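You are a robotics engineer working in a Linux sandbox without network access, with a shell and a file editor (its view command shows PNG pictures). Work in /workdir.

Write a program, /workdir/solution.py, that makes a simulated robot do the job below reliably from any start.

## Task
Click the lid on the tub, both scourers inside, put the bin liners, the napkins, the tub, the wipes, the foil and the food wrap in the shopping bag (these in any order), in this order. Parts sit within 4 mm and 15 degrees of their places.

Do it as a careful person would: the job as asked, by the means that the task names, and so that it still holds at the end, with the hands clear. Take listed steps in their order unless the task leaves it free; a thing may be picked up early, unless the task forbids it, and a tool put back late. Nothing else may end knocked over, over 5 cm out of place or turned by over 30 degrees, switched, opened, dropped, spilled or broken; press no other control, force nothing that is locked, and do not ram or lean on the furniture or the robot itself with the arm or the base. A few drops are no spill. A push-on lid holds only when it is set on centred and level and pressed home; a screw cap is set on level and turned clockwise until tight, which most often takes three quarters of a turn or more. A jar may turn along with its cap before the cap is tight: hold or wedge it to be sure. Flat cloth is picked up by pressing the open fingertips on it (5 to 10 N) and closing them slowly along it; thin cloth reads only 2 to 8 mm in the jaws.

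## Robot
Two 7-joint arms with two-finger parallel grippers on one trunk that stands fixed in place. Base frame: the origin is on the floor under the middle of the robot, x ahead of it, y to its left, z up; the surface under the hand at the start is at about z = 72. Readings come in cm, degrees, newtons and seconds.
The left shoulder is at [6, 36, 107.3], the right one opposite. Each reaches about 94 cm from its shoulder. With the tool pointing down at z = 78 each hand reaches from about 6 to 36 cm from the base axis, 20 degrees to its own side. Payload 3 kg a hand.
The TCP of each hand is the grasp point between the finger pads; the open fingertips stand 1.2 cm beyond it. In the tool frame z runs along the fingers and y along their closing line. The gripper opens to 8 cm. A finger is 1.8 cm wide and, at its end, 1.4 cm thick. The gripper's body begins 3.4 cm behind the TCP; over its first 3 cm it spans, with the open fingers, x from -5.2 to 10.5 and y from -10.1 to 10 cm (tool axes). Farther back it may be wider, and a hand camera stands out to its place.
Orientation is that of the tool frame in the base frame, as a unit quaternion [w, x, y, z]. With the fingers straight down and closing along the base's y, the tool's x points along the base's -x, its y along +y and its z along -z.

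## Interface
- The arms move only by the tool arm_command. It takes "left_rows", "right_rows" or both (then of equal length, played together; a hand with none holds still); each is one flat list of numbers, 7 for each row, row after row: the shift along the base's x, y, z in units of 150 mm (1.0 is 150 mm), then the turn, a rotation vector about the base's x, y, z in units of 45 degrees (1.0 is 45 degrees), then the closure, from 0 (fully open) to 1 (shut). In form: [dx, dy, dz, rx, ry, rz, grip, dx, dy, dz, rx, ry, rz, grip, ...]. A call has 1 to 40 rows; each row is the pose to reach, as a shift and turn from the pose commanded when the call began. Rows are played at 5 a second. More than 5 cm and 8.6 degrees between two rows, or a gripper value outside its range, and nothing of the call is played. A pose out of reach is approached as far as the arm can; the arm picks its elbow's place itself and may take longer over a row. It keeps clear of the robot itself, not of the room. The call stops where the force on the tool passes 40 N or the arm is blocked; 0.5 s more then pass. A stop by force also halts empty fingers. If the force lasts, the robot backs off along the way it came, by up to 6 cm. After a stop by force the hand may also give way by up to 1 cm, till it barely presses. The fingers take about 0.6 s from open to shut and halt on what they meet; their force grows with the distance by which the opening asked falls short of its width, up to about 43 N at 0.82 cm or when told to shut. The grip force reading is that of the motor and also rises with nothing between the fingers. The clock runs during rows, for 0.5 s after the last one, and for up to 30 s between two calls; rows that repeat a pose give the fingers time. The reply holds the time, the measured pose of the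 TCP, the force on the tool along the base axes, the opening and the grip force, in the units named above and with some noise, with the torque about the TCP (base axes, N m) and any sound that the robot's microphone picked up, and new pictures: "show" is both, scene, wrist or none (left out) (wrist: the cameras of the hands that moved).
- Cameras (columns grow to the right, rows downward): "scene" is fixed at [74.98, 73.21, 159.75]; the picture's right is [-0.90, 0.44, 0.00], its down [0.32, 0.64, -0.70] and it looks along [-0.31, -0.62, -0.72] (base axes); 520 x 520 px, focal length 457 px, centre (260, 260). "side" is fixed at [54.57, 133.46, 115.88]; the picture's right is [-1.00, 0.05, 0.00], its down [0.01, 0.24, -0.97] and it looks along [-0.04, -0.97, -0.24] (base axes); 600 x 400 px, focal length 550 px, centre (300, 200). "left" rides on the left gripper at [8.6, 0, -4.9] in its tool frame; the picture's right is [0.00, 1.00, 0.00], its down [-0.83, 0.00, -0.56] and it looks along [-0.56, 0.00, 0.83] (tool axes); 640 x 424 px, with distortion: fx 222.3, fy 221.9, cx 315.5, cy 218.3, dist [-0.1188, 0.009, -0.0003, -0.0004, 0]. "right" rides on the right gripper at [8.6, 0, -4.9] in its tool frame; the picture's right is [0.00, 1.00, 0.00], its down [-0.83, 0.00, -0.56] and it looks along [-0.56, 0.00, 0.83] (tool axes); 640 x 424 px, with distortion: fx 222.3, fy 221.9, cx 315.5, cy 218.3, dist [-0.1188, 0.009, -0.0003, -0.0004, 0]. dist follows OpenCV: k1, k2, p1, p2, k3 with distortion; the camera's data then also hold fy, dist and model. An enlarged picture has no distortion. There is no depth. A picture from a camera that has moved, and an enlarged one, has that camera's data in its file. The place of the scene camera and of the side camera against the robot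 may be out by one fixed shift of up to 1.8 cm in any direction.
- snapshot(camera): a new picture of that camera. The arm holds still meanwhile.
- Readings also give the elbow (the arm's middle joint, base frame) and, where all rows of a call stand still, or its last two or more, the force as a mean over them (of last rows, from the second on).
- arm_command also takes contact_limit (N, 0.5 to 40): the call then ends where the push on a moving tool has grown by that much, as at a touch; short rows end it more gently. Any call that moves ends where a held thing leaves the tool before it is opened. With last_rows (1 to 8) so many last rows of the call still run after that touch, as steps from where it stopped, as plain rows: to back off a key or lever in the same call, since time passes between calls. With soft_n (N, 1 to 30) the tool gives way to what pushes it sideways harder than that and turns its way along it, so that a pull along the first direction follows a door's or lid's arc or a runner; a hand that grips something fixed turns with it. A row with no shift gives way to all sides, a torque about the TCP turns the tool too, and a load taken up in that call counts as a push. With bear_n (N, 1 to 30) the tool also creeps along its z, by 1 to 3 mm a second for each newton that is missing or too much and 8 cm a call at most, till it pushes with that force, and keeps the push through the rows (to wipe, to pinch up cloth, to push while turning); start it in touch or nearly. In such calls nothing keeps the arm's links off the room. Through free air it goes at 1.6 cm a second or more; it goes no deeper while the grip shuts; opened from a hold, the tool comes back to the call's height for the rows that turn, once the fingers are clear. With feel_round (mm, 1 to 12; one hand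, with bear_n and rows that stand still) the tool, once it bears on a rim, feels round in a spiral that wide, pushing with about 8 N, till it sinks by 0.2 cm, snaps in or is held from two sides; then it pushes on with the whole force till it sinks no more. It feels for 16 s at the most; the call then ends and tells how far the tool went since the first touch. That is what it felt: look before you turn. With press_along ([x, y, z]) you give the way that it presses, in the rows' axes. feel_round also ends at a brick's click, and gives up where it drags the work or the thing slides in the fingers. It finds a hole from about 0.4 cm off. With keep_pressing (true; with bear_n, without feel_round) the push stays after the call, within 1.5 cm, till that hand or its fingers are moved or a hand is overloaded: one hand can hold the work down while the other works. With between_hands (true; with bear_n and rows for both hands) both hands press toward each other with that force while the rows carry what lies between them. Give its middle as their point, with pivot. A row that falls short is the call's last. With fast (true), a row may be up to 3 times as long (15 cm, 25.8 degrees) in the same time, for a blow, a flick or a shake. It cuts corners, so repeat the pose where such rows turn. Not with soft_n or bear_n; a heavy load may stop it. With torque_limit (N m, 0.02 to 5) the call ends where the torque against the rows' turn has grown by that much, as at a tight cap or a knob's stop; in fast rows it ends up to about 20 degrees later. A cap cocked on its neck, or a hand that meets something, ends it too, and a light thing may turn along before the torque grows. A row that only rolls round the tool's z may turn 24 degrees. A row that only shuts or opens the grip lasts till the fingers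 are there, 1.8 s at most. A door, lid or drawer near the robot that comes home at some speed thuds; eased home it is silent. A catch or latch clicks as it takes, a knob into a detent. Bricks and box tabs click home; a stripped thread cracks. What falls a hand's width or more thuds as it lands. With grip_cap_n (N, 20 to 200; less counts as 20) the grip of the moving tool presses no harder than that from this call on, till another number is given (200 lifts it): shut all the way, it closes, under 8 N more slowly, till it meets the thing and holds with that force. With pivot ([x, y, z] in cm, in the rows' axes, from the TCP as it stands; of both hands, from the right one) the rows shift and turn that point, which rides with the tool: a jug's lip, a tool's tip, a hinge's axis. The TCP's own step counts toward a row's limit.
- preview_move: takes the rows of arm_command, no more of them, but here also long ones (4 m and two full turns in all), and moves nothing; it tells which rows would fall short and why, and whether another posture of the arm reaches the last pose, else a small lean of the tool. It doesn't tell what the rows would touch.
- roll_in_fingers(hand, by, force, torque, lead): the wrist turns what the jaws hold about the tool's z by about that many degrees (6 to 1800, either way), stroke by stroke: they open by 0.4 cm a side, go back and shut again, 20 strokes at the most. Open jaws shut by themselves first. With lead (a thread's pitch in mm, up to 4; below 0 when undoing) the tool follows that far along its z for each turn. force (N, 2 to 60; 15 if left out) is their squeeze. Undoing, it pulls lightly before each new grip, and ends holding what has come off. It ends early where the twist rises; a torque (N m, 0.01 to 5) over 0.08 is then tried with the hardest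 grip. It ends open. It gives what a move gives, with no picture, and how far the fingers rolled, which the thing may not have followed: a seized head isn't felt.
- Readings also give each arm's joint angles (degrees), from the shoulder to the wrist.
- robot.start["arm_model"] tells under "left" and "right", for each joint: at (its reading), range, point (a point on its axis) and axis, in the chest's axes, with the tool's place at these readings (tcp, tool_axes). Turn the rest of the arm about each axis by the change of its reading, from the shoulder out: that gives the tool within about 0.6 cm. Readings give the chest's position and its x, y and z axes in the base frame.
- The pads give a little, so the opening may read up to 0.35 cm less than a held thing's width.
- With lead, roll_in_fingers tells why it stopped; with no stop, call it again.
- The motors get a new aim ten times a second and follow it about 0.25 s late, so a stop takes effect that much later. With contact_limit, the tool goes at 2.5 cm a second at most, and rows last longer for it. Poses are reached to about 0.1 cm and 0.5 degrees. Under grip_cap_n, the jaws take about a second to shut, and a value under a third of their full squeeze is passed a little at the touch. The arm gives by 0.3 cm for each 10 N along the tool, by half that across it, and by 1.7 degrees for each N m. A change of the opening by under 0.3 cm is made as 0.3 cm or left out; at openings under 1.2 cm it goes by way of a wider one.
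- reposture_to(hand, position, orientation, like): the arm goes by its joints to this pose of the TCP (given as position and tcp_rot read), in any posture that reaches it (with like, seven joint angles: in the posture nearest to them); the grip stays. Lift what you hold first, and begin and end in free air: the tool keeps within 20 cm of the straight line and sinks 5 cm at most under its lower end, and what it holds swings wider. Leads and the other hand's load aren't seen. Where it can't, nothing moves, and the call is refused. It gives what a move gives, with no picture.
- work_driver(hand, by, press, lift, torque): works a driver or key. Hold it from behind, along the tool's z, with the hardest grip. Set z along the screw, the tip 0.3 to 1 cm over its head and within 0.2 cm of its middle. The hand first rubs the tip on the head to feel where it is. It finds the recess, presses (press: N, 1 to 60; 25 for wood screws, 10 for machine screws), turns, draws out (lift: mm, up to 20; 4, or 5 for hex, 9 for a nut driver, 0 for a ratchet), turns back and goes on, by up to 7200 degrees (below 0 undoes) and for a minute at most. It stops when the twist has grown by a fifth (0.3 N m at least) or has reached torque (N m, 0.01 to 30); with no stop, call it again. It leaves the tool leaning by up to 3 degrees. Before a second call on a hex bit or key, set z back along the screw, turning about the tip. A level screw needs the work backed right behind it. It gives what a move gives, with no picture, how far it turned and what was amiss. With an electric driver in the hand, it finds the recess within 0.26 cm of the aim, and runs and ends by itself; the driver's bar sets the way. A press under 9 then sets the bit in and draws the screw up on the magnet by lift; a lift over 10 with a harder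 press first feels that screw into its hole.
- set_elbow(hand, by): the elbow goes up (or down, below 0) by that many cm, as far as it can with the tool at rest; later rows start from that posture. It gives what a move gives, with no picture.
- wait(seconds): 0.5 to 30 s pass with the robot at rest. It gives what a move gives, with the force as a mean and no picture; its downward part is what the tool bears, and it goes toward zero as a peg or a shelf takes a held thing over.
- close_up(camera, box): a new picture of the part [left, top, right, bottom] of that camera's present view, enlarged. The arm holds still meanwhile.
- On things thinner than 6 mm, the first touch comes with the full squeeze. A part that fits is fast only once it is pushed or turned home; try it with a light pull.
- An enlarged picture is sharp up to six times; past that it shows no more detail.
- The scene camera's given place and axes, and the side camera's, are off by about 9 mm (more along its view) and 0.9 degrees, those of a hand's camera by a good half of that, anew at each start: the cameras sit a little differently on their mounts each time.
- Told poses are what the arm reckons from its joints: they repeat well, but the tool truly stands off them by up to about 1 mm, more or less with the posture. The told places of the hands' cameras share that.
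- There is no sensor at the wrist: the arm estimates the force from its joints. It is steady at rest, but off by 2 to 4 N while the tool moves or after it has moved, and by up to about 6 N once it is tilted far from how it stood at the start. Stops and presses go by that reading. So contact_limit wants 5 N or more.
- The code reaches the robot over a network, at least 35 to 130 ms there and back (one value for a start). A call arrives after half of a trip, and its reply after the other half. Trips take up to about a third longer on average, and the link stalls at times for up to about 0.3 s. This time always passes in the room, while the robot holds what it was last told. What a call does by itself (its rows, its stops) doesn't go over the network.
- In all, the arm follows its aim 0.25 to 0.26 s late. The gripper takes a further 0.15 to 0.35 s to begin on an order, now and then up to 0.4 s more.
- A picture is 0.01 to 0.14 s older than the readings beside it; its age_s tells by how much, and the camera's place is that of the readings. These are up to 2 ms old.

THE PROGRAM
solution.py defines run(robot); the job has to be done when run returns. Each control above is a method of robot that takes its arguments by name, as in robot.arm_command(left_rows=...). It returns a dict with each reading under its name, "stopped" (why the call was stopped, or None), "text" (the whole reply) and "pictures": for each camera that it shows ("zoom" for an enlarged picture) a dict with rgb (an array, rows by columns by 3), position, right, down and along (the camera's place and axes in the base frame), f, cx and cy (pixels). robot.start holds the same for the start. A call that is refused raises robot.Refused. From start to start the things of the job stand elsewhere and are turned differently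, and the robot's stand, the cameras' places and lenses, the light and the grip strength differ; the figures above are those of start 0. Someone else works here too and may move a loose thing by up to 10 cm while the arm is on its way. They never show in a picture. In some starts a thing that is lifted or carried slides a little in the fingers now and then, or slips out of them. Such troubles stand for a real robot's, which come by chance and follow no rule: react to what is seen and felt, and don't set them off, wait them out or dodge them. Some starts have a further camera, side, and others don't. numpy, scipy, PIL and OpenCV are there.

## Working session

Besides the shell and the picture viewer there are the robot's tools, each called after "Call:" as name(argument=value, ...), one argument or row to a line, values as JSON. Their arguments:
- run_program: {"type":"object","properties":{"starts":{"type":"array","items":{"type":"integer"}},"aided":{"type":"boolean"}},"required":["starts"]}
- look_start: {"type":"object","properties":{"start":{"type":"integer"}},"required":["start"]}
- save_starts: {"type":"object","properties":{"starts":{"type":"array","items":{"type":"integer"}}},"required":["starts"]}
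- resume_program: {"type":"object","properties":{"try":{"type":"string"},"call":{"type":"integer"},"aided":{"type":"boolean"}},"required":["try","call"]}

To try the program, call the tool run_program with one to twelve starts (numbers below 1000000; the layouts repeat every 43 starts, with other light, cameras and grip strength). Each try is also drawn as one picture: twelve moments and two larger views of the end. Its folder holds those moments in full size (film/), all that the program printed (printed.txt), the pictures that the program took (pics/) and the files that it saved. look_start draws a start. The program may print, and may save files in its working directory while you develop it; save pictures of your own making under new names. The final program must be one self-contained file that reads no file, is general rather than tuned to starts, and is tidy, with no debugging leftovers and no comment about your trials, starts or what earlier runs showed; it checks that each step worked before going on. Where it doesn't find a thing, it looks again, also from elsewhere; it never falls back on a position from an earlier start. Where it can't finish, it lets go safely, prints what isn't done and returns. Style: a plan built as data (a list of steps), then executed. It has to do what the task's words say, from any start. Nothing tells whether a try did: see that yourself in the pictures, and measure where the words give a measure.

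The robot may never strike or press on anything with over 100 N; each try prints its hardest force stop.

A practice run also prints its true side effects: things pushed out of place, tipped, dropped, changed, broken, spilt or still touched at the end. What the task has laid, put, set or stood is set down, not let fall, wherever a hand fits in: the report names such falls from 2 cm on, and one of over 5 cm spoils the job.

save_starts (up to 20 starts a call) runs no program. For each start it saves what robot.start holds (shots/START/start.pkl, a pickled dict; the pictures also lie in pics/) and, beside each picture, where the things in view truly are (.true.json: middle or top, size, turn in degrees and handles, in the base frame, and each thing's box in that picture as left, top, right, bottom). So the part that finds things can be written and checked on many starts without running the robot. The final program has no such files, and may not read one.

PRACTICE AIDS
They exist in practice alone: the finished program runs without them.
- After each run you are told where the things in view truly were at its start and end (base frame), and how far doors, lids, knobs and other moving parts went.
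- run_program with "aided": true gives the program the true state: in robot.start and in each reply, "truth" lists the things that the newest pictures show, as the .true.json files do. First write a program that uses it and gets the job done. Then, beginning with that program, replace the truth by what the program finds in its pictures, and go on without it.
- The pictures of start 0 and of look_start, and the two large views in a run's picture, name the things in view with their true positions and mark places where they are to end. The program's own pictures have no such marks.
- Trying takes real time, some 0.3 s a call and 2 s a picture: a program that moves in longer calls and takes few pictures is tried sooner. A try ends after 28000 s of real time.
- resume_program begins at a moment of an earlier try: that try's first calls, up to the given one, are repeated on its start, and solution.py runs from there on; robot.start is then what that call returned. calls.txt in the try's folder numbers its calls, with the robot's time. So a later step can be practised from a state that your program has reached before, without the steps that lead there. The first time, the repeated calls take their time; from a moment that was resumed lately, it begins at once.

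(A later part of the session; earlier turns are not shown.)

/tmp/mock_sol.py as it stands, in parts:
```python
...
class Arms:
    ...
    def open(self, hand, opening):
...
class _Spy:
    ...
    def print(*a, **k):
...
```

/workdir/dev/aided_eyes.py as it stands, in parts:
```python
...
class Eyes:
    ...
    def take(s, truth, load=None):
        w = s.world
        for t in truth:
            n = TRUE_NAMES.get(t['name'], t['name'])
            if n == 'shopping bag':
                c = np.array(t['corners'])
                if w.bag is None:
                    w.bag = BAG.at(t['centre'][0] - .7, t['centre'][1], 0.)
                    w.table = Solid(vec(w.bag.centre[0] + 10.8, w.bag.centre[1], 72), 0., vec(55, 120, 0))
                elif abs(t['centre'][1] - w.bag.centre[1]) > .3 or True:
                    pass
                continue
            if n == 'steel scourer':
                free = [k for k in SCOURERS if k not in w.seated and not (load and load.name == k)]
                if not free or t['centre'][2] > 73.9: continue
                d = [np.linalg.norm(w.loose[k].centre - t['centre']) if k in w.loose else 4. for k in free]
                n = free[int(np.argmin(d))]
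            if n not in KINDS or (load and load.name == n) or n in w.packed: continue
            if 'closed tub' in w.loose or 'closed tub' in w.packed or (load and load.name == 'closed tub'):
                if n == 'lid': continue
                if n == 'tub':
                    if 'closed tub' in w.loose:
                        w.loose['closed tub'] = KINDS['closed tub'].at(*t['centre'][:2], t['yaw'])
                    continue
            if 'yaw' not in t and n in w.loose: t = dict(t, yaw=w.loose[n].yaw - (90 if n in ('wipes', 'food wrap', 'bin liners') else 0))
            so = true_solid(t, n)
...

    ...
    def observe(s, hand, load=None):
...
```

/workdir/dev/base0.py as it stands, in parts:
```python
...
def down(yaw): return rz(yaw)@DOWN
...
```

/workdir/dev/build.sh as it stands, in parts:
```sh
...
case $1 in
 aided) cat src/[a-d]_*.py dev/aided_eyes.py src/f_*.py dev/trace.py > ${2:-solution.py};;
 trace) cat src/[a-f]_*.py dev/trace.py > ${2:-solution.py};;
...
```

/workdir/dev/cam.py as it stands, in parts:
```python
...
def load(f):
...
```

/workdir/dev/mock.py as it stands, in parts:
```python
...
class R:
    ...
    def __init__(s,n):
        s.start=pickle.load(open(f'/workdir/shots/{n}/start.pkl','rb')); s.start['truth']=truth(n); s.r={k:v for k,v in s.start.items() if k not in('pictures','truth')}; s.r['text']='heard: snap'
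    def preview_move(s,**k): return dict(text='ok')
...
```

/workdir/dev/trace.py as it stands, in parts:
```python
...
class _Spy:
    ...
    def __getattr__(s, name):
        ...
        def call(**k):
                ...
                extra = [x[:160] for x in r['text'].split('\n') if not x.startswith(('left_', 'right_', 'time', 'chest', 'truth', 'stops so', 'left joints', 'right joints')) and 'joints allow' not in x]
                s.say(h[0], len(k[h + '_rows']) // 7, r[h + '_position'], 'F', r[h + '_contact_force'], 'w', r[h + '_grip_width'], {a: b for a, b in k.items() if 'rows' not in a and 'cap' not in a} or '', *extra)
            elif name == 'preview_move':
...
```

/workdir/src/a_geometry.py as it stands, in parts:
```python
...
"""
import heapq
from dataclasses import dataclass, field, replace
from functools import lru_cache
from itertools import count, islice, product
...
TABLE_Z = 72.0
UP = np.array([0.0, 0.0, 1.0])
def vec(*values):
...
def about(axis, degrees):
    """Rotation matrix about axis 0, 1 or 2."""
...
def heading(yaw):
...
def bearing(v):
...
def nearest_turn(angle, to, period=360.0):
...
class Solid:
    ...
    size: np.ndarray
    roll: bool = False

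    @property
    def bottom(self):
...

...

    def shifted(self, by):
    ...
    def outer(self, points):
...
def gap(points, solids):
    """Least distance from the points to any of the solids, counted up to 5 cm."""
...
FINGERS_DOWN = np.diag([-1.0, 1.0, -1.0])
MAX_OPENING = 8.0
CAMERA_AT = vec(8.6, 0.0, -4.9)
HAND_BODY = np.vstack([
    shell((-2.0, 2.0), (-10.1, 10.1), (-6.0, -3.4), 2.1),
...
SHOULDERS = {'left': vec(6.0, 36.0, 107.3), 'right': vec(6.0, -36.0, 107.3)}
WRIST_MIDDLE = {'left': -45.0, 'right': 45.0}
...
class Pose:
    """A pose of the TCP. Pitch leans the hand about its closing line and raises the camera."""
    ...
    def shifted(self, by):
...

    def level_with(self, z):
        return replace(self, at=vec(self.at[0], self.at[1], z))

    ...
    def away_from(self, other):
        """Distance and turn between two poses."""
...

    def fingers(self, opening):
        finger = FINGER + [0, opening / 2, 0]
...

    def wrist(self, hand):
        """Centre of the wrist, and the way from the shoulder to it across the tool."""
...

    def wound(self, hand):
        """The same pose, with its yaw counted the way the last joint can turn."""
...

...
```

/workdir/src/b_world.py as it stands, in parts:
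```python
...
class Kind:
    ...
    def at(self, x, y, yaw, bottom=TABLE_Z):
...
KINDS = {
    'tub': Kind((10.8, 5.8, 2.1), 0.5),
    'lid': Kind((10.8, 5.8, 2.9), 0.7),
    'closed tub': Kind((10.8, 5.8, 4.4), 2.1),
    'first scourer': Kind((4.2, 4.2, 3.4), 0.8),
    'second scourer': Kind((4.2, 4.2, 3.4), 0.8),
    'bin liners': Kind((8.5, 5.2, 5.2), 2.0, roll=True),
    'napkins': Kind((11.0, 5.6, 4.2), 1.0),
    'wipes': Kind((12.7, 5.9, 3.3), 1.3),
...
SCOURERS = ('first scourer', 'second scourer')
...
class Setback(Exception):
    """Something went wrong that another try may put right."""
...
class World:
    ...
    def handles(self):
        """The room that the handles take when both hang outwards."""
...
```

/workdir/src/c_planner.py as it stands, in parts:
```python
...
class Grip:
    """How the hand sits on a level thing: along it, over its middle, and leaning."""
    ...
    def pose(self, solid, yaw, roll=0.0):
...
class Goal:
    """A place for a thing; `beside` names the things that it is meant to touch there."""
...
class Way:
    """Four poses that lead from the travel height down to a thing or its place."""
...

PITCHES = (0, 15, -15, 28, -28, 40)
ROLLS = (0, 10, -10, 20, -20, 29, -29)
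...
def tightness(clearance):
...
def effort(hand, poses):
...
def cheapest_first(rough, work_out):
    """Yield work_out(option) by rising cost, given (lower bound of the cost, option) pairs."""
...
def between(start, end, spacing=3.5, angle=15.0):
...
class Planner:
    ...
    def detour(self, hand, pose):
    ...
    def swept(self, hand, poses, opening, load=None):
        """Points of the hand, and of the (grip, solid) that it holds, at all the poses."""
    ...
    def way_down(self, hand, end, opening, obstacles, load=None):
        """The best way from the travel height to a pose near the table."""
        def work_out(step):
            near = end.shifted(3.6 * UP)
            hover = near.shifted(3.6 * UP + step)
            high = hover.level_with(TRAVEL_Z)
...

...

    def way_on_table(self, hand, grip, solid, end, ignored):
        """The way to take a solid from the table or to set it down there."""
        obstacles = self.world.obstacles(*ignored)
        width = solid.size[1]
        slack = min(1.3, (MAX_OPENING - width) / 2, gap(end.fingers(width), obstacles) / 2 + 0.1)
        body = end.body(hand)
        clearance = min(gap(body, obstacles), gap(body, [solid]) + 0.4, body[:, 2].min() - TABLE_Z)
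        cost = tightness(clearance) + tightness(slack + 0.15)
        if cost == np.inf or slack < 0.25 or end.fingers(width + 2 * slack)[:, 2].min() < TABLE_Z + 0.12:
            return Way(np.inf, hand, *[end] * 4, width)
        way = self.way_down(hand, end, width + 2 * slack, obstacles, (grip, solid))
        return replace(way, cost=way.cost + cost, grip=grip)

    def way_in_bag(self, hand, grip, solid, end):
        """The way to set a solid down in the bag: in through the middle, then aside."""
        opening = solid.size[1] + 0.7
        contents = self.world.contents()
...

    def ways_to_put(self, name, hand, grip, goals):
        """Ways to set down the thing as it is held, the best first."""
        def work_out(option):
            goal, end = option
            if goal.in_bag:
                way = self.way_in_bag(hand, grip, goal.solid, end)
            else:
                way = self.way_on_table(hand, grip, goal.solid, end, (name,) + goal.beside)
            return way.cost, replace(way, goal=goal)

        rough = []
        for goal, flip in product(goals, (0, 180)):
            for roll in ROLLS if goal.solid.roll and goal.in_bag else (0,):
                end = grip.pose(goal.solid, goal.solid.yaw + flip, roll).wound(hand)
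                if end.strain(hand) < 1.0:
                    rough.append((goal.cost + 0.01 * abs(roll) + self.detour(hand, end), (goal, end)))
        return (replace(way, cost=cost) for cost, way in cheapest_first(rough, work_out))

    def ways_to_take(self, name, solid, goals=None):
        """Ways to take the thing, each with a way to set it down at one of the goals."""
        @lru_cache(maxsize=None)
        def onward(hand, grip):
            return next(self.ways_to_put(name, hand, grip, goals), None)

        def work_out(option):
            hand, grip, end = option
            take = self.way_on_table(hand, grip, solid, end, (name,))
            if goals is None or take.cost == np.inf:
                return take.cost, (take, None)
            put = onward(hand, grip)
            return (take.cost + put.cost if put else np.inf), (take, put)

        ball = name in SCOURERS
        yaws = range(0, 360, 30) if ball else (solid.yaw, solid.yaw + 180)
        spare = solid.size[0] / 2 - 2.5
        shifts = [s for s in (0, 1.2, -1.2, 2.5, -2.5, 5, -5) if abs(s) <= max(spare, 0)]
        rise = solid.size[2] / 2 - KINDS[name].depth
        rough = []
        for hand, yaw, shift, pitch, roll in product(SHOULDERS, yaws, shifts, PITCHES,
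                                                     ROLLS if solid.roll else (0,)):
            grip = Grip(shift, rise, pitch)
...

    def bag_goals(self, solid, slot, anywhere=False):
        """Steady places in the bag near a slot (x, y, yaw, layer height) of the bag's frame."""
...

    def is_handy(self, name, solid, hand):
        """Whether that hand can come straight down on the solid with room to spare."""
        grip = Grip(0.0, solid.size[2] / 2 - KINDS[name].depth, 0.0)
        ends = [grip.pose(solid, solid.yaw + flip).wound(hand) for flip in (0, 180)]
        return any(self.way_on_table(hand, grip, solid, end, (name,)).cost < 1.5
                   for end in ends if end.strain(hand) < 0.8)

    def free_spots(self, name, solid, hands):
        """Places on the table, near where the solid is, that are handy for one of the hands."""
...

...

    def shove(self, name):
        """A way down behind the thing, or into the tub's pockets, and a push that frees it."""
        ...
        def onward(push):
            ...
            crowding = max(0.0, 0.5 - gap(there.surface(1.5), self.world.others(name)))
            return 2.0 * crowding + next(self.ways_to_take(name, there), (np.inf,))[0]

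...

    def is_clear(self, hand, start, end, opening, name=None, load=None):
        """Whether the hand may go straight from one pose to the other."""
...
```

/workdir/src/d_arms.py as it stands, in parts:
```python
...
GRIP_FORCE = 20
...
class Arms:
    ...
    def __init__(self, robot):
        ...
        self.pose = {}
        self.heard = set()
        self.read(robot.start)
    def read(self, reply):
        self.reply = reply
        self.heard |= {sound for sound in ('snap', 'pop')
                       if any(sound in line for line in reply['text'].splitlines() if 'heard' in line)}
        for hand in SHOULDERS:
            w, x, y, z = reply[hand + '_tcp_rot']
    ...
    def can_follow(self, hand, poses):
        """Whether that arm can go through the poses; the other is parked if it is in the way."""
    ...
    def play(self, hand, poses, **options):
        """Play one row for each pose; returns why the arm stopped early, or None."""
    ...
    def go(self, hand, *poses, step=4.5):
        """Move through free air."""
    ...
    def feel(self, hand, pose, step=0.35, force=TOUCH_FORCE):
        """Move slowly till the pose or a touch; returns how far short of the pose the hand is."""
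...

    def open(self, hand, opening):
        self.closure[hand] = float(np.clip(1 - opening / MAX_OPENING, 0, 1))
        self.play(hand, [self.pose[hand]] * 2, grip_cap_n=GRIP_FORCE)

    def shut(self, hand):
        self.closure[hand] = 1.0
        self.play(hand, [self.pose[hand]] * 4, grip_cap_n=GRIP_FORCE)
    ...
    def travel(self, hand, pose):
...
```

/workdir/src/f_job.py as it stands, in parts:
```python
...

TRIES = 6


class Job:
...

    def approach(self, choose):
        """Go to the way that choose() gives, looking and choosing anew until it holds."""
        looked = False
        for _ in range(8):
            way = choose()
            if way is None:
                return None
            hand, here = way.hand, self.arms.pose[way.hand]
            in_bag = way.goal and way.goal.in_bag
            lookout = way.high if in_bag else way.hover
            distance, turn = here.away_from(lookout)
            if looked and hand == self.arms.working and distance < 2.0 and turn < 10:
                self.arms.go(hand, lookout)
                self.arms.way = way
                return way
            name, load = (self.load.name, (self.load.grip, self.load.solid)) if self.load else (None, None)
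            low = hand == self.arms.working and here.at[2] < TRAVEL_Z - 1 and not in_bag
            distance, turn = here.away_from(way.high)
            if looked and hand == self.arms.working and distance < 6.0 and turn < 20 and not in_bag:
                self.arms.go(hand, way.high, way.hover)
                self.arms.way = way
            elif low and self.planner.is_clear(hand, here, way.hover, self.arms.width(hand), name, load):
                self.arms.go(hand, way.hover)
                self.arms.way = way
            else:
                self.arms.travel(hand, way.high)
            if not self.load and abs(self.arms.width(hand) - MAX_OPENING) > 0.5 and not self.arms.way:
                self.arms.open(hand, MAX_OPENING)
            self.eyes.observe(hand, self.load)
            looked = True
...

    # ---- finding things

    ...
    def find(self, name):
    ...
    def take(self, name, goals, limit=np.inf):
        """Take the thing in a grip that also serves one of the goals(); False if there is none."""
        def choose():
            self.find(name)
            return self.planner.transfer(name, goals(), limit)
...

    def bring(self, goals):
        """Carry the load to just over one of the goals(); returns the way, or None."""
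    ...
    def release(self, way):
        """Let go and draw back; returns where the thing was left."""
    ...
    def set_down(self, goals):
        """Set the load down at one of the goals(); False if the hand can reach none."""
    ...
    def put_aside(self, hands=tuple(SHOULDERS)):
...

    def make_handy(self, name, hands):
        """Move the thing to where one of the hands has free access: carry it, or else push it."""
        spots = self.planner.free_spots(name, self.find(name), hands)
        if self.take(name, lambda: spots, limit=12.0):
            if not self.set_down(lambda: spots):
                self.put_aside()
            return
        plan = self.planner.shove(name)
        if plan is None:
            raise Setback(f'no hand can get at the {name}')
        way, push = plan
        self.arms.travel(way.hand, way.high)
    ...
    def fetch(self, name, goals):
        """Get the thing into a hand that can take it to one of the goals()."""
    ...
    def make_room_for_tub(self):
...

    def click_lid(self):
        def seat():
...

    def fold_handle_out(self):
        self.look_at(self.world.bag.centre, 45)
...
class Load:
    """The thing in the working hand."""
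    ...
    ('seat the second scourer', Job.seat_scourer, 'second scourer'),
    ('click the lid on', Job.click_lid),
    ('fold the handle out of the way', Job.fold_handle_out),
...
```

```bash
cd /workdir && grep -hE 'stopped in|thud|heard' runs/01[0-3]*/log.txt | sed -E 's/.*(heard: [a-z ,]+|stopped in row [0-9]+ \([a-z ]+\):)/\1/; s/row [0-9]+//' | cut -c1-140 | sort | uniq -c; grep -E 'Setback' runs/010*/printed.txt | cut -c1-150 | uniq -c; sed -n '/second scourer/,$p' runs/010_start14/log.txt | grep -v preview | sed -n 1,45p | sed -E 's/(left|right) joints allow.*\]//' | cut -c1-200
```

```text
      6 heard: pop
     12 heard: snap
      3 stopped in  (left hand): it sank and bears again, or is held from two sides; the commanded pose is now the measured one
     12 stopped in  (left hand): the force on the tool changed by as much as was asked; the commanded pose now lies on the row's line, as far along 
      2 stopped in  (left hand): the force on the tool passed its limit at 40 N (the readings are from after the stop); the commanded pose is now th
      1 stopped in  (left hand): the force on the tool passed its limit at 41 N (the readings are from after the stop); the commanded pose is now th
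      1 stopped in  (left hand): the force on the tool passed its limit at 42 N (the readings are from after the stop); the commanded pose is now th
      6 stopped in  (right hand): the force on the tool changed by as much as was asked; the commanded pose now lies on the row's line, as far along
      1 runs/010_start0/printed.txt:Setback: no hand can take the food wrap to its place
      1 runs/010_start0/printed.txt:Setback: no hand can take the bin liners to its place
      1 runs/010_start0/printed.txt:Setback: the fingers met something over the bin liners
      1 runs/010_start0/printed.txt:Setback: no hand can take the foil to its place
      6 runs/010_start0/printed.txt:Setback: no hand can take the closed tub to its place
      1 runs/010_start1/printed.txt:Setback: no hand can take the food wrap to its place
      6 runs/010_start1/printed.txt:Setback: no hand can take the napkins to its place
      1 runs/010_start10/printed.txt:Setback: no hand can take the napkins to its place
      1 runs/010_start10/printed.txt:Setback: the grip on the napkins reads 1.15 cm
      4 runs/010_start10/printed.txt:Setback: no hand can take the napkins to its place
      1 runs/010_start14/printed.txt:Setback: no hand can get at the second scourer
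      1 runs/010_start14/printed.txt:Setback: no hand can take the second scourer to its place
      1 runs/010_start14/printed.txt:Setback: no hand can take the food wrap to its place
      1 runs/010_start14/printed.txt:Setback: no hand can take the bin liners to its place
      1 runs/010_start14/printed.txt:Setback: no hand can take the foil to its place
      1 runs/010_start14/printed.txt:Setback: no hand can take the closed tub to its place
      1 runs/010_start14/printed.txt:Setback: no hand can take the napkins to its place
      1 runs/010_start14/printed.txt:Setback: the grip on the napkins reads 1.26 cm
      4 runs/010_start14/printed.txt:Setback: no hand can take the napkins to its place
      1 runs/010_start17/printed.txt:Setback: the grip on the napkins reads 1.44 cm
      5 runs/010_start17/printed.txt:Setback: the fingers met something over the napkins
      1 runs/010_start27/printed.txt:Setback: the grip on the napkins reads 1.38 cm
      1 runs/010_start27/printed.txt:Setback: the grip on the napkins reads 0.99 cm
      1 runs/010_start27/printed.txt:Setback: the grip on the napkins reads 1.06 cm
      1 runs/010_start27/printed.txt:Setback: the grip on the napkins reads 0.99 cm
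      1 runs/010_start27/printed.txt:Setback: the grip on the napkins reads 1.02 cm
      1 runs/010_start27/printed.txt:Setback: the grip on the napkins reads 0.74 cm
      1 runs/010_start3/printed.txt:Setback: no hand can take the food wrap to its place
      1 runs/010_start3/printed.txt:Setback: the fingers met something over the bin liners
      1 runs/010_start3/printed.txt:Setback: no hand can take the foil to its place
      1 runs/010_start3/printed.txt:Setback: the grip on the napkins reads 0.0 cm
      1 runs/010_start3/printed.txt:Setback: the fingers met something over the napkins
      1 runs/010_start3/printed.txt:Setback: the grip on the napkins reads 0.19 cm
      1 runs/010_start3/printed.txt:Setback: the fingers met something over the napkins
      1 runs/010_start3/printed.txt:Setback: the grip on the napkins reads 0.21 cm
      1 runs/010_start3/printed.txt:Setback: the grip on the napkins reads 0.61 cm
      1 runs/010_start8/printed.txt:Setback: no hand can take the foil to its place
      1 runs/010_start8/printed.txt:Setback: the grip on the napkins reads 1.2 cm
      3 runs/010_start8/printed.txt:Setback: the fingers met something over the napkins
      1 runs/010_start8/printed.txt:Setback: the grip on the napkins reads 1.4 cm
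      1 runs/010_start8/printed.txt:Setback: the grip on the napkins reads 1.58 cm
#54 t=67.8 ===== seat_scourer ['second scourer']
#54 t=67.8 transfer 0.1s second scourer None
#54 t=67.8 free_spots 0.5s second scourer ['left'] 80
#56 t=67.8 transfer 0.2s second scourer left c6.1 [40.4 15.7 74.6] y-30 p-28 r0 o4.8 0 step[0. 0.]
#57 t=70.7 l 6 [75.92, 11.79, 97.99] F [-0.2, 0.6, -1.5] w 6.77  
#58 t=74.5 l 15 [40.34, 15.74, 97.98] F [-1.9, 0.3, -2.3] w 6.77  
#59 t=75.7 l 2 [40.36, 15.75, 97.98] F [-1.7, 0.3, -2.4] w 7.96  
#60 t=75.7 shot 9 left
#62 t=75.7 transfer 0.2s second scourer left c6.1 [40.4 15.7 74.6] y-30 p-28 r0 o4.8 0 step[0. 0.]
#63 t=77.9 l 6 [40.38, 15.7, 81.78] F [-1.1, -0.5, -2.3] w 7.96  
#64 t=77.9 shot 10 left
#66 t=77.9 transfer 0.2s second scourer None
#66 t=77.9 shove 0.3s second scourer None None
#66 t=77.9 PRINT Setback: no hand can get at the second scourer
#67 t=80.7 l 6 [40.4, 15.65, 98.0] F [-1.2, 1.5, -3.5] w 7.96  
#68 t=80.7 shot 11 left
#69 t=80.7 viewpoint 0.0s left [ 61.3  28.1 112.1] y-30 p0 r0
#70 t=83.0 l 8 [61.28, 28.11, 112.12] F [-0.2, -0.8, -1.9] w 7.96  
#71 t=83.0 shot 12 left
#72 t=83.0 viewpoint 0.0s right [ 61.6 -37.  112.1] y-0 p0 r0
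#73 t=86.2 l 11 [31.99, 47.91, 134.0] F [0.4, -0.7, -0.9] w 7.96  
#74 t=89.0 r 10 [61.58, -36.98, 112.05] F [-0.4, -0.2, 0.1] w 8.01  
#75 t=89.0 shot 13 right
#75 t=89.0 transfer 0.1s second scourer None
#75 t=89.0 free_spots 0.5s second scourer ['left'] 80
#76 t=89.0 transfer 0.2s second scourer right c3.8 [40.4 15.7 74.6] y-30 p-28 r0 o4.8 0 step[0. 8.]
#77 t=93.8 r 16 [40.37, 23.71, 97.99] F [-1.3, 1.3, 0.6] w 8.01  
#78 t=93.8 shot 14 right
#79 t=93.8 transfer 0.2s second scourer right c3.8 [40.4 15.7 74.6] y-30 p-28 r0 o4.8 0 step[0. 8.]
#80 t=96.0 r 6 [40.46, 23.72, 81.91] F [-2.2, 2.5, 0.5] w 8.01  
#81 t=96.0 shot 15 right
#82 t=96.0 transfer 0.2s second scourer right c3.8 [40.4 15.7 74.6] y-30 p-28 r0 o4.8 0 step[0. 8.]
#83 t=97.2 r 1 [40.33, 23.66, 81.79] F [-0.9, 2.4, 0.1] w 8.01  
#84 t=99.9 r 2 [40.34, 23.66, 81.8] F [-1.0, 2.5, 0.1] w 4.71  
#85 t=101.5 r 5 [40.41, 15.71, 78.19] F [-1.9, 2.7, 0.9] w 4.71  
#86 t=104.5 r 12 [40.42, 15.67, 74.56] F [-1.0, 0.2, 0.7] w 4.71 {'contact_limit': 8} 
#87 t=106.3 r 4 [40.41, 15.68, 74.57] F [-0.5, -0.8, -0.1] w 4.11  
#88 t=108.7 r 9 [40.37, 23.68, 81.75] F [-1.1, 3.0, -1.2] w 4.11  
#89 t=108.7 placement 0.0s second scourer right c0.7 [41.  30.  74.6] y0 p-28 r0 o6.8 0 step[0. 0.]
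#90 t=110.6 r 6 [40.98, 30.05, 81.88] F [-1.5, 2.8, -1.1] w 4.11  
#91 t=110.6 shot 16 right
#92 t=110.6 placement 0.0s second scourer right c0.6 [41.  30.  74.6] y0 p-28 r0 o6.8 0 step[0. 0.]
#93 t=111.6 r 1 [41.06, 29.99, 81.74] F [-1.3, 2.0, 0.2] w 4.11  
#94 t=113.4 r 6 [40.97, 29.96, 75.86] F [-0.8, 4.2, 0.8] w 4.11  
#95 t=115.2 r 6 [41.02, 30.02, 74.61] F [-0.2, 2.8, 1.7] w 4.11 {'contact_limit': 8} 
```

```bash
cd /workdir && python3 - <<'E'
import pickle
for s in (10,27,3):
    S=pickle.load(open(f'runs/010_start{s}/shots.pkl','rb')); last=None
    for i,x in enumerate(S):
        t=[t for t in x['truth'] if t['name']=='napkins']
        if t:
            d={k:v for k,v in t[0].items() if k not in('box','name')}
            if d!=last: print(s,i,x['step'][:24],d)
            last=d
E
grep -B7 'grip on the napkins' runs/010_start27/log.txt | grep -v preview| sed -E 's/(left|right) joints allow.*\]//' | cut -c1-160 | head -12
```

```text
10 0 survey [] {'centre': [65.8, 6.8, 74.1], 'size': [11.0, 5.6, 4.2], 'yaw': 78.0, 'tilt': 0, 'foot_top_z': [72.0, 76.2]}
10 40 put_in_bag ['napkins'] {'centre': [65.9, 6.8, 74.1], 'corners': [[62.2, 2.1, 74.5], [67.5, 1.1, 75.3], [69.5, 11.5, 75.3], [64.2, 12.6, 75.3]], 'top_z': 76.2}
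27 0 survey [] {'centre': [79.0, -39.9, 74.1], 'size': [11.0, 5.6, 4.2], 'yaw': 33.0, 'tilt': 0, 'foot_top_z': [72.0, 76.2]}
27 36 put_in_bag ['napkins'] {'centre': [79.0, -39.9, 74.1], 'corners': [[73.1, -40.6, 75.3], [76.0, -45.1, 73.0], [85.0, -39.4, 75.3], [82.1, -34.8, 75.3]], 'top_z': 76.3}
27 41 put_in_bag ['napkins'] {'centre': [79.1, -39.9, 74.2], 'corners': [[73.1, -39.0, 75.2], [75.1, -44.1, 73.3], [85.0, -40.8, 75.2], [82.9, -35.7, 73.2]], 'top_z': 76.4}
27 46 put_in_bag ['napkins'] {'centre': [79.1, -39.9, 74.2], 'corners': [[73.3, -38.2, 75.2], [74.7, -43.5, 73.3], [84.9, -41.5, 75.2], [83.4, -36.2, 73.3]], 'top_z': 76.4}
27 51 put_in_bag ['napkins'] {'centre': [79.0, -39.9, 74.2], 'corners': [[73.5, -37.5, 75.2], [74.2, -43.0, 73.3], [84.6, -42.3, 75.2], [83.8, -36.9, 73.3]], 'top_z': 76.4}
27 56 put_in_bag ['napkins'] {'centre': [79.0, -39.9, 74.2], 'corners': [[73.5, -37.5, 75.2], [74.1, -42.9, 73.2], [84.5, -42.3, 75.2], [83.9, -36.9, 73.2]], 'top_z': 76.4}
3 0 survey [] {'centre': [64.8, -20.5, 74.1], 'size': [11.0, 5.6, 4.2], 'yaw': -85.0, 'tilt': 0, 'foot_top_z': [72.0, 76.2]}
3 43 put_in_bag ['napkins'] {'centre': [70.6, -20.2, 74.1], 'corners': [[67.5, -15.0, 74.5], [68.4, -25.8, 74.5], [73.6, -25.3, 74.5], [72.8, -14.6, 74.5]], 'top_z': 76.1}
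3 46 put_in_bag ['napkins'] {'centre': [69.6, -18.9, 74.0], 'corners': [[64.9, -15.1, 74.5], [69.6, -25.0, 73.0], [74.4, -22.3, 74.2], [69.8, -13.0, 73.7]], 'top_z': 76.1}
3 51 put_in_bag ['napkins'] {'centre': [69.6, -18.9, 74.1], 'corners': [[64.9, -15.1, 74.5], [69.4, -25.0, 72.9], [74.3, -22.6, 74.3], [69.8, -12.9, 73.7]], 'top_z': 76.1}
3 58 put_in_bag ['napkins'] {'centre': [68.9, -18.5, 74.1], 'corners': [[64.1, -14.8, 75.3], [69.1, -24.5, 73.1], [73.9, -21.7, 75.1], [69.0, -12.6, 73.0]], 'top_z': 76.1}
3 63 put_in_bag ['napkins'] {'centre': [68.9, -18.5, 74.1], 'corners': [[64.1, -14.8, 74.5], [69.0, -24.5, 73.0], [73.8, -21.9, 75.2], [69.0, -12.5, 74.5]], 'top_z': 76.1}
3 71 put_in_bag ['napkins'] {'centre': [68.8, -18.0, 74.1], 'corners': [[63.5, -15.2, 75.3], [70.1, -23.9, 73.1], [74.3, -20.4, 75.1], [67.9, -12.2, 72.9]], 'top_z': 76.1}
#241 t=336.8 transfer 0.4s napkins right c3.3 [ 79.  -39.9  75.2] y33 p0 r0 o7.7 0 step[-5.7 -5.7]
#242 t=338.6 r 1 [73.33, -45.57, 82.37] F [-0.8, 2.8, -1.5] w 8.0  
#243 t=340.1 r 2 [73.34, -45.62, 82.37] F [-0.7, 2.8, -1.9] w 7.71  
#244 t=341.8 r 5 [78.93, -39.84, 78.82] F [-2.2, 0.4, -0.7] w 7.71  
#245 t=344.9 r 12 [79.04, -39.94, 75.23] F [0.9, 1.0, -1.0] w 7.71 {'contact_limit': 8} 
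#246 t=348.5 r 4 [79.0, -39.93, 75.25] F [1.4, 1.1, -0.9] w 1.38  
#247 t=350.5 r 2 [78.99, -39.93, 75.22] F [0.6, 1.9, -2.2] w 7.78  
#247 t=350.5 PRINT Setback: the grip on the napkins reads 1.38 cm
--
#262 t=369.3 transfer 1.0s napkins right c2.9 [ 79.  -39.9  75.2] y0 p0 r0 o8.0 0 step[-5.7 -5.7]
#263 t=372.2 r 1 [73.42, -45.53, 82.34] F [-1.3, 1.8, -1.9] w 7.78  
#264 t=373.3 r 2 [73.43, -45.54, 82.36] F [-1.3, 1.8, -1.9] w 7.78  
```

```bash
cd /workdir && ls runs/010_start27/pics | sed -n 38,46p; P=runs/010_start27/pics; python3 dev/m.py /tmp/m.png 2 1 $(ls $P/*.png | sed -n '40,41p;45,46p'); python3 - <<'E'
import pickle
S=pickle.load(open(f'runs/010_start27/shots.pkl','rb'))
print([(i,S[i]['n']) for i in range(34,42)])
E
```

```text
118_left.png
128_left.json
128_left.png
134_right.json
134_right.png
147_right.json
147_right.png
151_right.json
151_right.png
[(34, 237), (35, 240), (36, 249), (37, 252), (38, 255), (39, 258), (40, 261), (41, 270)]
```

View /tmp/m.png

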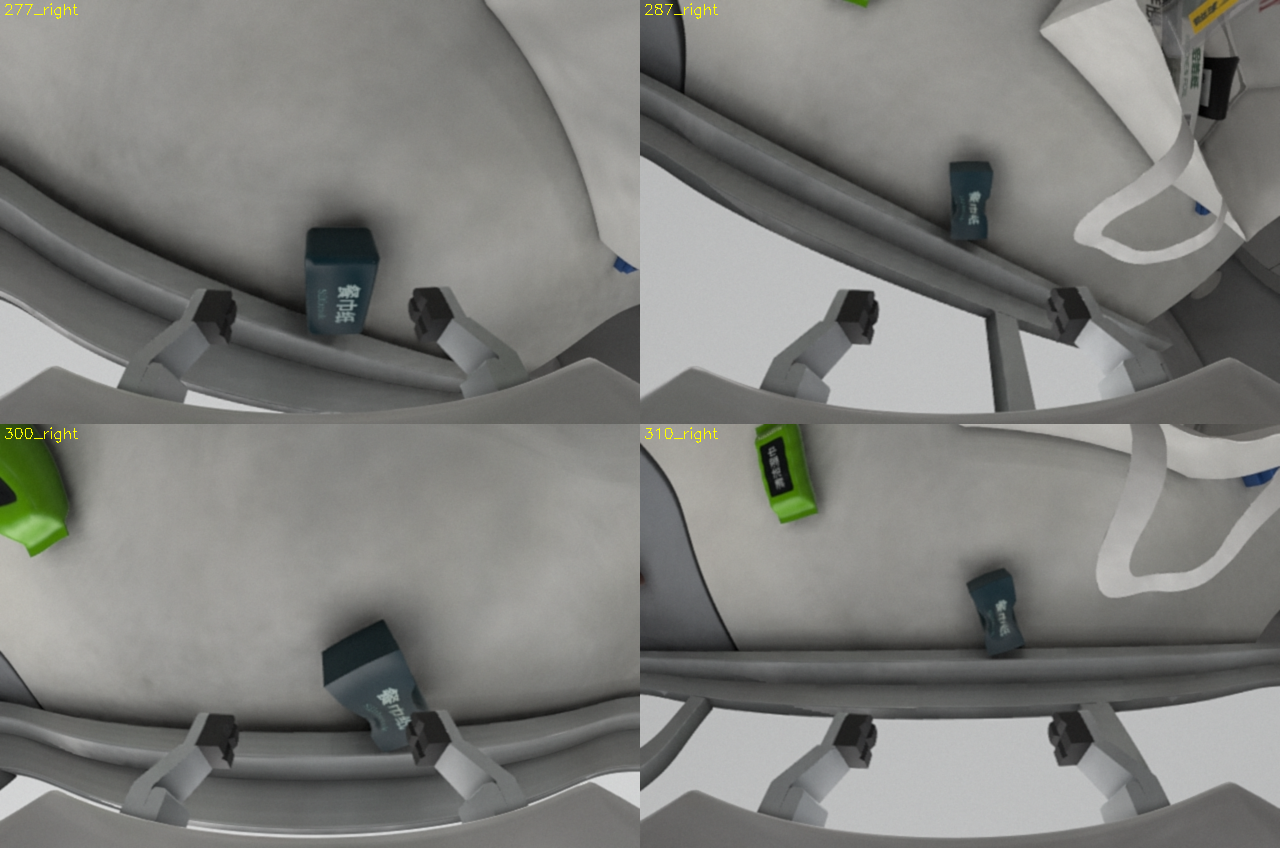

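```bash
cd /workdir && python3 - <<'E'
def sub(p,a,b,new):
    s=open(p).read(); i=s.index(a); j=s.index(b,i) if b else len(s); open(p,'w').write(s[:i]+new+s[j:])
def rep(p,a,b):
    s=open(p).read(); assert a in s,(p,a); open(p,'w').write(s.replace(a,b))
G='src/a_geometry.py'
sub(G,"    def wound(self, hand):",None,'''    def twist(self, hand):
        """How far the last joint is turned from the middle of its range."""
        out, axes = self.wrist(hand)[1], self.axes
        return nearest_turn(np.degrees(np.arctan2(-out @ axes[:, 1], -out @ axes[:, 0])) - WRIST_MIDDLE[hand], 0)

    def wound(self, hand):
        """The same pose, with its yaw counted the way the last joint can turn."""
        yaw = bearing(self.at - SHOULDERS[hand]) + WRIST_MIDDLE[hand] + self.twist(hand)
        return replace(self, yaw=nearest_turn(self.yaw, yaw))

    def strain(self, hand):
        """0 for an easy pose, over 1 for one that the arm cannot take."""
        stretch = np.linalg.norm(self.wrist(hand)[0] - SHOULDERS[hand])
        return max(0.0, (stretch - 62.0) / 9.3, (26.0 - stretch) / 6.5, (abs(self.twist(hand)) - 120.0) / 34.0)
''')
rep(G,'''    def level_with(self, z):''','''    def raised(self, by):
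        """The pose lifted square to its closing line."""
        return self.shifted(by * (about(2, self.yaw) @ about(0, self.roll))[:, 2])

    def level_with(self, z):''')
W='src/b_world.py'
rep(W,"    roll: bool = False\n","    roll: bool = False\n    squeeze: float = None   # how far the jaws press into a soft thing\n")
rep(W,"Kind((10.8, 5.8, 4.4), 2.1),","Kind((10.8, 5.8, 4.4), 0.9),      # a grip across the seam pops the lid")
rep(W,"Kind((11.0, 5.6, 4.2), 1.0)","Kind((11.0, 5.6, 4.2), 1.4, squeeze=1.2)")
P='src/c_planner.py'
rep(P,"PITCHES = (0, 15, -15, 28, -28, 40)","PITCHES = (0, 15, -15, 28, -28, 40, 50)")
rep(P,"            near = end.shifted(3.6 * UP)\n","            near = end.raised(3.6)\n")
sub(P,"    def way_on_table(","    def way_in_bag(",'''    def way_on_table(self, hand, grip, solid, end, ignored):
        """The way to take a solid from the table or to set it down there."""
        obstacles = self.world.obstacles(*ignored)
        skew = 0.0 if solid.size[0] == solid.size[1] else np.radians(nearest_turn(end.yaw - solid.yaw, 0, 180))
        width = solid.size[1] / np.cos(skew) + 1.8 * np.tan(abs(skew))
        body, fingers = end.body(hand), end.fingers(width)
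        over_table = (fingers[:, 2].min() - TABLE_Z - 0.12) / max(0.01, np.sin(np.radians(abs(end.roll))))
        slack = min(1.3, (MAX_OPENING - width) / 2, gap(fingers, obstacles) / 2 + 0.1, over_table)
        clearance = min(gap(body, obstacles), gap(body, [solid]) + 0.4, body[:, 2].min() - TABLE_Z)
        cost = tightness(clearance) + tightness(slack + 0.15)
        if cost == np.inf or slack < 0.25:
            return Way(np.inf, hand, *[end] * 4, width)
        way = self.way_down(hand, end, width + 2 * slack, obstacles, (grip, solid))
        return replace(way, cost=way.cost + cost, grip=grip)

''')
sub(P,"    def ways_to_put(","    def bag_goals(",'''    def ways_to_put(self, name, hand, grip, goals):
        """Ways to set down the thing as it is held, the best first."""
        def work_out(option):
            goal, flip, roll = option
            end = grip.pose(goal.solid, goal.solid.yaw + flip, roll).wound(hand)
            if end.strain(hand) > 1.0:
                return np.inf, None
            if goal.in_bag:
                way = self.way_in_bag(hand, grip, goal.solid, end)
            else:
                way = self.way_on_table(hand, grip, goal.solid, end, (name,) + goal.beside)
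            return way.cost + self.detour(hand, end), replace(way, goal=goal)

        rough = [(goal.cost + 0.01 * abs(roll), (goal, flip, roll))
                 for goal, flip in product(goals, (0, 180))
                 for roll in (ROLLS if goal.solid.roll and goal.in_bag else (0,))]
        return (replace(way, cost=cost) for cost, way in cheapest_first(rough, work_out))

    def ways_to_take(self, name, solid, goals=None, like=None):
        """Ways to take the thing, each with a way on to one of the goals; `like` keeps to a grip."""
        @lru_cache(maxsize=None)
        def onward(hand, grip):
            return next(self.ways_to_put(name, hand, grip, goals), None)

        def work_out(option):
            hand, grip, yaw, roll, skew = option
            end = replace(grip.pose(solid, yaw, roll), yaw=yaw + skew).wound(hand)
            if end.strain(hand) > 1.0:
                return np.inf, None
            take = self.way_on_table(hand, grip, solid, end, (name,))
            cost = take.cost + self.detour(hand, end)
            if goals is None or cost == np.inf:
                return cost, (take, None)
            put = onward(hand, grip)
            return (cost + put.cost if put else np.inf), (take, put)

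        ball = name in SCOURERS
        yaws = range(0, 360, 30) if ball else (solid.yaw, solid.yaw + 180)
        spare = max(solid.size[0] / 2 - 2.45, 0)
        shifts = [side * s for s in (1.2, 3.0, 5.0) if s <= spare for side in (1, -1)] + [0.0]
        rise = solid.size[2] / 2 - KINDS[name].depth
        rough = []
        for hand, shift, pitch in product(SHOULDERS, shifts, PITCHES):
            grip = Grip(shift, rise, pitch)
            if like and (hand, grip) != (like.hand, like.grip):
                continue
            for yaw, roll, skew in product(yaws, ROLLS if solid.roll else (0,), (0,) if ball else (0, 24, -24)):
                cost = 0.04 * abs(pitch) + 0.03 * abs(roll) + 0.3 * abs(shift) + 0.15 * abs(skew)
                rough.append((cost + 0.3 * (hand != self.arms.working), (hand, grip, yaw, roll, skew)))
        return cheapest_first(rough, work_out)

    def transfer(self, name, goals, limit=np.inf, like=None):
        """The best way to take the thing to a goal that the arm can really follow, or None."""
        for cost, (take, put) in islice(self.ways_to_take(name, self.world.loose[name], goals, like), 12):
            if cost > (like.cost + 1.5 if like else limit):
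                break
            if self.arms.can_follow(take.hand, take.poses + [take.high] + put.poses):
                return replace(take, cost=cost)
        return self.transfer(name, goals, limit) if like else None

    def placement(self, name, hand, grip, goals):
        ways = islice(self.ways_to_put(name, hand, grip, goals), 8)
        return next((way for way in ways if self.arms.can_follow(hand, way.poses)), None)

    def ways_straight_down(self, name, solid, hands, depth):
        """Upright ways onto the middle of the solid, the best first."""
        grip = Grip(0.0, solid.size[2] / 2 - depth, 0.0)
        ends = [(hand, grip.pose(solid, solid.yaw + flip).wound(hand)) for hand in hands for flip in (0, 180)]
        ways = [self.way_on_table(hand, grip, solid, end, (name,)) for hand, end in ends if end.strain(hand) < 1]
        return sorted((way for way in ways if way.cost < np.inf),
                      key=lambda way: way.cost + self.detour(way.hand, way.end))

''')
sub(P,"    def is_handy(","    def free_spots(",'''    def is_handy(self, name, solid, hand):
        """Whether that hand can come straight down on the solid with room to spare."""
        return any(way.cost < 1.5 and way.end.strain(hand) < 0.8
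                   for way in self.ways_straight_down(name, solid, [hand], KINDS[name].depth))

''')
rep(P,"self.ways_to_take(name, there), (np.inf,))[0]","self.ways_to_take(name, there), (np.inf,))[0]")
A='src/d_arms.py'
sub(A,"        self.heard |=","        for hand in SHOULDERS:",'''        for line in reply['text'].splitlines():
            if line.startswith('heard'):
                self.sounds += re.findall('snap|pop', line)
''')
rep(A,"self.heard = set()","self.sounds = []")
rep(G,"import heapq\n","import heapq\nimport re\n")
rep(A,'''    def open(self, hand, opening):
        self.closure[hand] = float(np.clip(1 - opening / MAX_OPENING, 0, 1))
        self.play(hand, [self.pose[hand]] * 2, grip_cap_n=GRIP_FORCE)
''','''    def open(self, hand, opening):
        closure = float(np.clip(1 - opening / MAX_OPENING, 0, 1))
        if abs(closure - self.closure[hand]) > 0.02:
            self.closure[hand] = closure
            self.play(hand, [self.pose[hand]] * 2, grip_cap_n=GRIP_FORCE)
''')
J='src/f_job.py'
sub(J,"    def approach(","    # ---- finding",'''    def approach(self, choose):
        """Go to the way that choose(last choice) gives, looking and choosing anew until it holds."""
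        arms, way, looked = self.arms, None, False
        for _ in range(8):
            way = choose(way)
            if way is None:
                return None
            hand, here = way.hand, arms.pose[way.hand]
            lookout = way.high if way.goal and way.goal.in_bag else way.hover
            if looked and hand == arms.working and here.is_near(lookout, 2.0, 10):
                arms.go(hand, lookout)
                arms.way = way
                return way
            if looked and hand == arms.working and here.is_near(way.high, 6.0, 20):
                arms.go(hand, way.high, way.hover)
                arms.way = way
            elif (hand == arms.working and arms.way and lookout is way.hover
                  and self.planner.is_clear(hand, here, way.hover, self.load)):
                arms.go(hand, way.hover)
                arms.way = way
            else:
                arms.travel(hand, way.high)
                if not self.load:
                    arms.open(hand, MAX_OPENING)
            self.eyes.observe(hand, self.load)
            looked = True
        raise Setback('the place keeps changing')

''')
rep(G,'''    def fingers(self, opening):''','''    def is_near(self, other, distance, turn):
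        return all(np.less(self.away_from(other), (distance, turn)))

    def fingers(self, opening):''')
sub(P,"    def is_clear(",None,'''    def is_clear(self, hand, start, end, load):
        """Whether the hand may go straight from one pose to the other."""
        poses = between(start, end)
        points = self.swept(hand, poses, self.arms.width(hand), load and (load.grip, load.solid))
        return (effort(hand, poses) < np.inf and gap(points, self.world.obstacles()) > 1.0
                and gap(points, self.world.handles()) > 0.5)
''')
sub(J,"        def choose():\n            self.find(name)","    def bring(",'''        def choose(last):
            self.find(name)
            return self.planner.transfer(name, goals(), limit, last)

        way = self.approach(choose)
        if way is None:
            return False
        hand, solid, squeeze = way.hand, self.world.loose[name], KINDS[name].squeeze
        self.descend(way, name)
        if squeeze:
            self.arms.open(hand, solid.size[1] - squeeze)
        elif abs(self.arms.shut(hand) - solid.size[1] + 0.2) > 0.8:
            self.arms.open(hand, way.opening)
            raise Setback(f'the fingers missed the {name}')
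        self.load = Load(name, self.world.loose.pop(name), way.grip, self.arms.width(hand))
        self.arms.go(hand, way.near, way.hover, step=2.0)
        return True

    def descend(self, way, name):
        """Lower the open fingers round the thing."""
        self.arms.open(way.hand, way.opening)
        self.arms.go(way.hand, way.near, step=2.5)
        if self.arms.feel(way.hand, way.end) > 0.35:
            raise Setback(f'the fingers met something over the {name}')

''')
rep(J,"        def choose():\n            if self.arms.width","        def choose(_):\n            if self.arms.width")
sub(J,"    def make_handy(","        way, push = plan",'''    def make_handy(self, name, hands):
        """Move the thing to where one of the hands has free access: carry it, or else push it."""
        spots = self.planner.free_spots(name, self.find(name), hands)
        plan = None if self.take(name, lambda: spots, limit=12.0) else self.planner.shove(name)
        if plan is None:
            if not self.load and not self.take(name, lambda: spots):
                raise Setback(f'no hand can get at the {name}')
            if not self.set_down(lambda: spots):
                self.put_aside()
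            return
''')
sub(J,"    def click_lid(","    def fold_handle_out(",'''    def set_lid_on(self):
        """Lay the lid on the tub, a little off along it so that a known end sinks over the neck."""
        def seat():
            tub = self.find('tub')
            x, y, _ = tub.outer([LID_LEAD, 0, 0])
            return [Goal(KINDS['lid'].at(x, y, tub.yaw, tub.top), beside=('tub',))]

        if not self.load:
            self.make_room_for_tub()
        self.fetch('lid', seat)
        way = self.bring(seat)
        if way is None:
            raise Setback('the tub is out of reach')
        self.arms.feel(way.hand, way.end.shifted(0.08 * UP), step=0.25)
        self.release(way)
        tub = self.world.loose.pop('tub')
        self.world.loose['closed tub'] = KINDS['closed tub'].at(*tub.centre[:2], tub.yaw)

    def click_lid(self):
        """Square the loose lid up with the jaws, slide it home along the tub and press it down."""
        def choose(_):
            ways = self.planner.ways_straight_down('closed tub', self.find('closed tub'), SHOULDERS, 2.3)
            return next((way for way in ways if self.arms.can_follow(way.hand, way.poses)), None)

        arms = self.arms
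        for direction in (-1, 1, -1):
            way = self.approach(choose)
            if way is None:
                raise Setback('the tub is out of reach')
            hand, tub = way.hand, self.world.loose['closed tub']
            self.descend(way, 'tub')
            arms.shut(hand)
            arms.open(hand, 6.6)
            upper = way.end.shifted(1.6 * UP)
            arms.go(hand, upper, step=1.0)
            arms.shut(hand)
            slide = direction * 0.9 * heading(tub.yaw)
            arms.go(hand, upper.shifted(slide + 0.05 * UP), step=0.25)
            arms.open(hand, 6.6)
            top = way.end.shifted(slide).level_with(tub.top + FINGERTIP)
            arms.go(hand, top.shifted(1.5 * UP), step=1.5)
            arms.open(hand, 3.0)
            arms.go(hand, top.shifted(0.6 * UP), step=0.5)
            for force in (24, 36):
                if not self.is_latched():
                    arms.feel(hand, top.shifted(-1.5 * UP), step=0.12, force=force)
                    arms.go(hand, top.shifted(0.6 * UP), step=0.5)
            self.world.loose['closed tub'] = tub.shifted(slide)
            arms.go(hand, way.hover, step=2.5)
            arms.open(hand, MAX_OPENING)
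            print('latched', direction, force, self.is_latched())
            if self.is_latched():
                self.eyes.observe(hand)
                return
        raise Setback('the lid does not click')

    def is_latched(self):
        return self.arms.sounds[-1:] == ['snap']

''')
rep(J,"    ('click the lid on', Job.click_lid),","    ('set the lid on the tub', Job.set_lid_on),\n    ('click the lid home', Job.click_lid),")
rep(J,"TRIES = 6\n","TRIES = 6\nLID_LEAD = 0.35\n")
rep(G,"MAX_OPENING = 8.0\n","MAX_OPENING = 8.0\nFINGERTIP = 1.2\n")
rep('dev/aided_eyes.py',"            if 'yaw' not in t and n in w.loose:","""            if 'corners' in t:
                c = np.array(t['corners']); e = max([c[1] - c[0] + c[2] - c[3], c[2] - c[1] + c[3] - c[0]], key=np.linalg.norm)
                t = dict(t, yaw=bearing(e) - (90 if n in ('wipes', 'food wrap', 'bin liners') else 0))
            if n == 'bin liners' and n in w.loose and abs(nearest_turn(t['yaw'] + 90 - w.loose[n].yaw, 0, 180)) > 70: t = dict(t, yaw=t['yaw'] + 90)
            if 'yaw' not in t and n in w.loose:""")
rep('dev/mock.py',"s.r['text']='heard: snap'","s.r['text']='heard: snap'")
rep('dev/trace.py',"'w', r[h + '_grip_width'],","'w', r[h + '_grip_width'], 'ff', r[h + '_finger_force'],")
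E
cat > /tmp/tw.py <<'E'
exec(open('/tmp/dbg.py').read().split('for n,name')[0])
for h in SHOULDERS:
    for y in (-100,0,100,170): p=Pose(vec(50,0,80),y); print(h,y,round(p.twist(h)),round(nearest_turn(y-bearing(p.at-SHOULDERS[h])-WRIST_MIDDLE[h],0)),p.wound(h).yaw)
E
export OMP_NUM_THREADS=1; python3 /tmp/tw.py; (python3 dev/mock.py 0 2 4 6 8 10 12 14 16 18 20 22 24 26 28 > /tmp/m1.txt 2>&1 & python3 dev/mock.py 1 3 5 7 9 11 13 15 17 19 21 23 25 27 29 > /tmp/m2.txt 2>&1; wait); cat /tmp/m1.txt /tmp/m2.txt | grep -vE 'pinch|latched' | tr '\n' ' ' | sed 's/--- /\n/g' | cut -c1-200
```

```text
left -100 -16 -16 -100.0
left 0 84 84 0.0
left 100 -176 -176 -260.0
left 170 -106 -106 -190.0
right -100 176 176 260.0
right 0 -84 -84 0.0
right 100 16 16 100.0
right 170 86 86 170.0

start 0 end 311.8 cpu 11.1 
start 2 Setback: no hand can get at the bin liners Setback: no hand can get at the bin liners Setback: no hand can get at the bin liners Setback: no hand can get at the bin liners Setback: no hand can
start 4 end 313.2 cpu 14.0 
start 6 end 312.2 cpu 11.6 
start 8 end 296.6 cpu 17.5 
start 10 end 317.6 cpu 18.5 
start 12 end 340.6 cpu 13.1 
start 14 end 380.0 cpu 17.4 
start 16 end 304.8 cpu 19.9 
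start 18 end 313.0 cpu 15.9 
start 20 end 324.2 cpu 24.4 
start 22 end 300.0 cpu 14.8 
start 24 end 340.4 cpu 17.3 
start 26 end 329.6 cpu 13.8 
start 28 end 317.4 cpu 14.0 
start 1 end 304.0 cpu 14.7 
start 3 end 319.0 cpu 27.5 
start 5 end 322.8 cpu 22.1 
start 7 end 291.0 cpu 16.4 
start 9 Setback: no hand can get at the napkins Setback: no hand can get at the napkins Setback: no hand can get at the napkins Setback: no hand can get at the napkins Setback: no hand can get at the 
start 11 end 326.6 cpu 20.3 
start 13 end 325.6 cpu 12.8 
start 15 end 310.0 cpu 12.3 
start 17 end 353.0 cpu 31.2 
start 19 end 326.8 cpu 12.1 
start 21 end 324.4 cpu 16.1 
start 23 end 334.4 cpu 27.2 
start 25 end 302.0 cpu 12.4 
start 27 end 326.6 cpu 22.1 
start 29 end 335.2 cpu 21.7 
```

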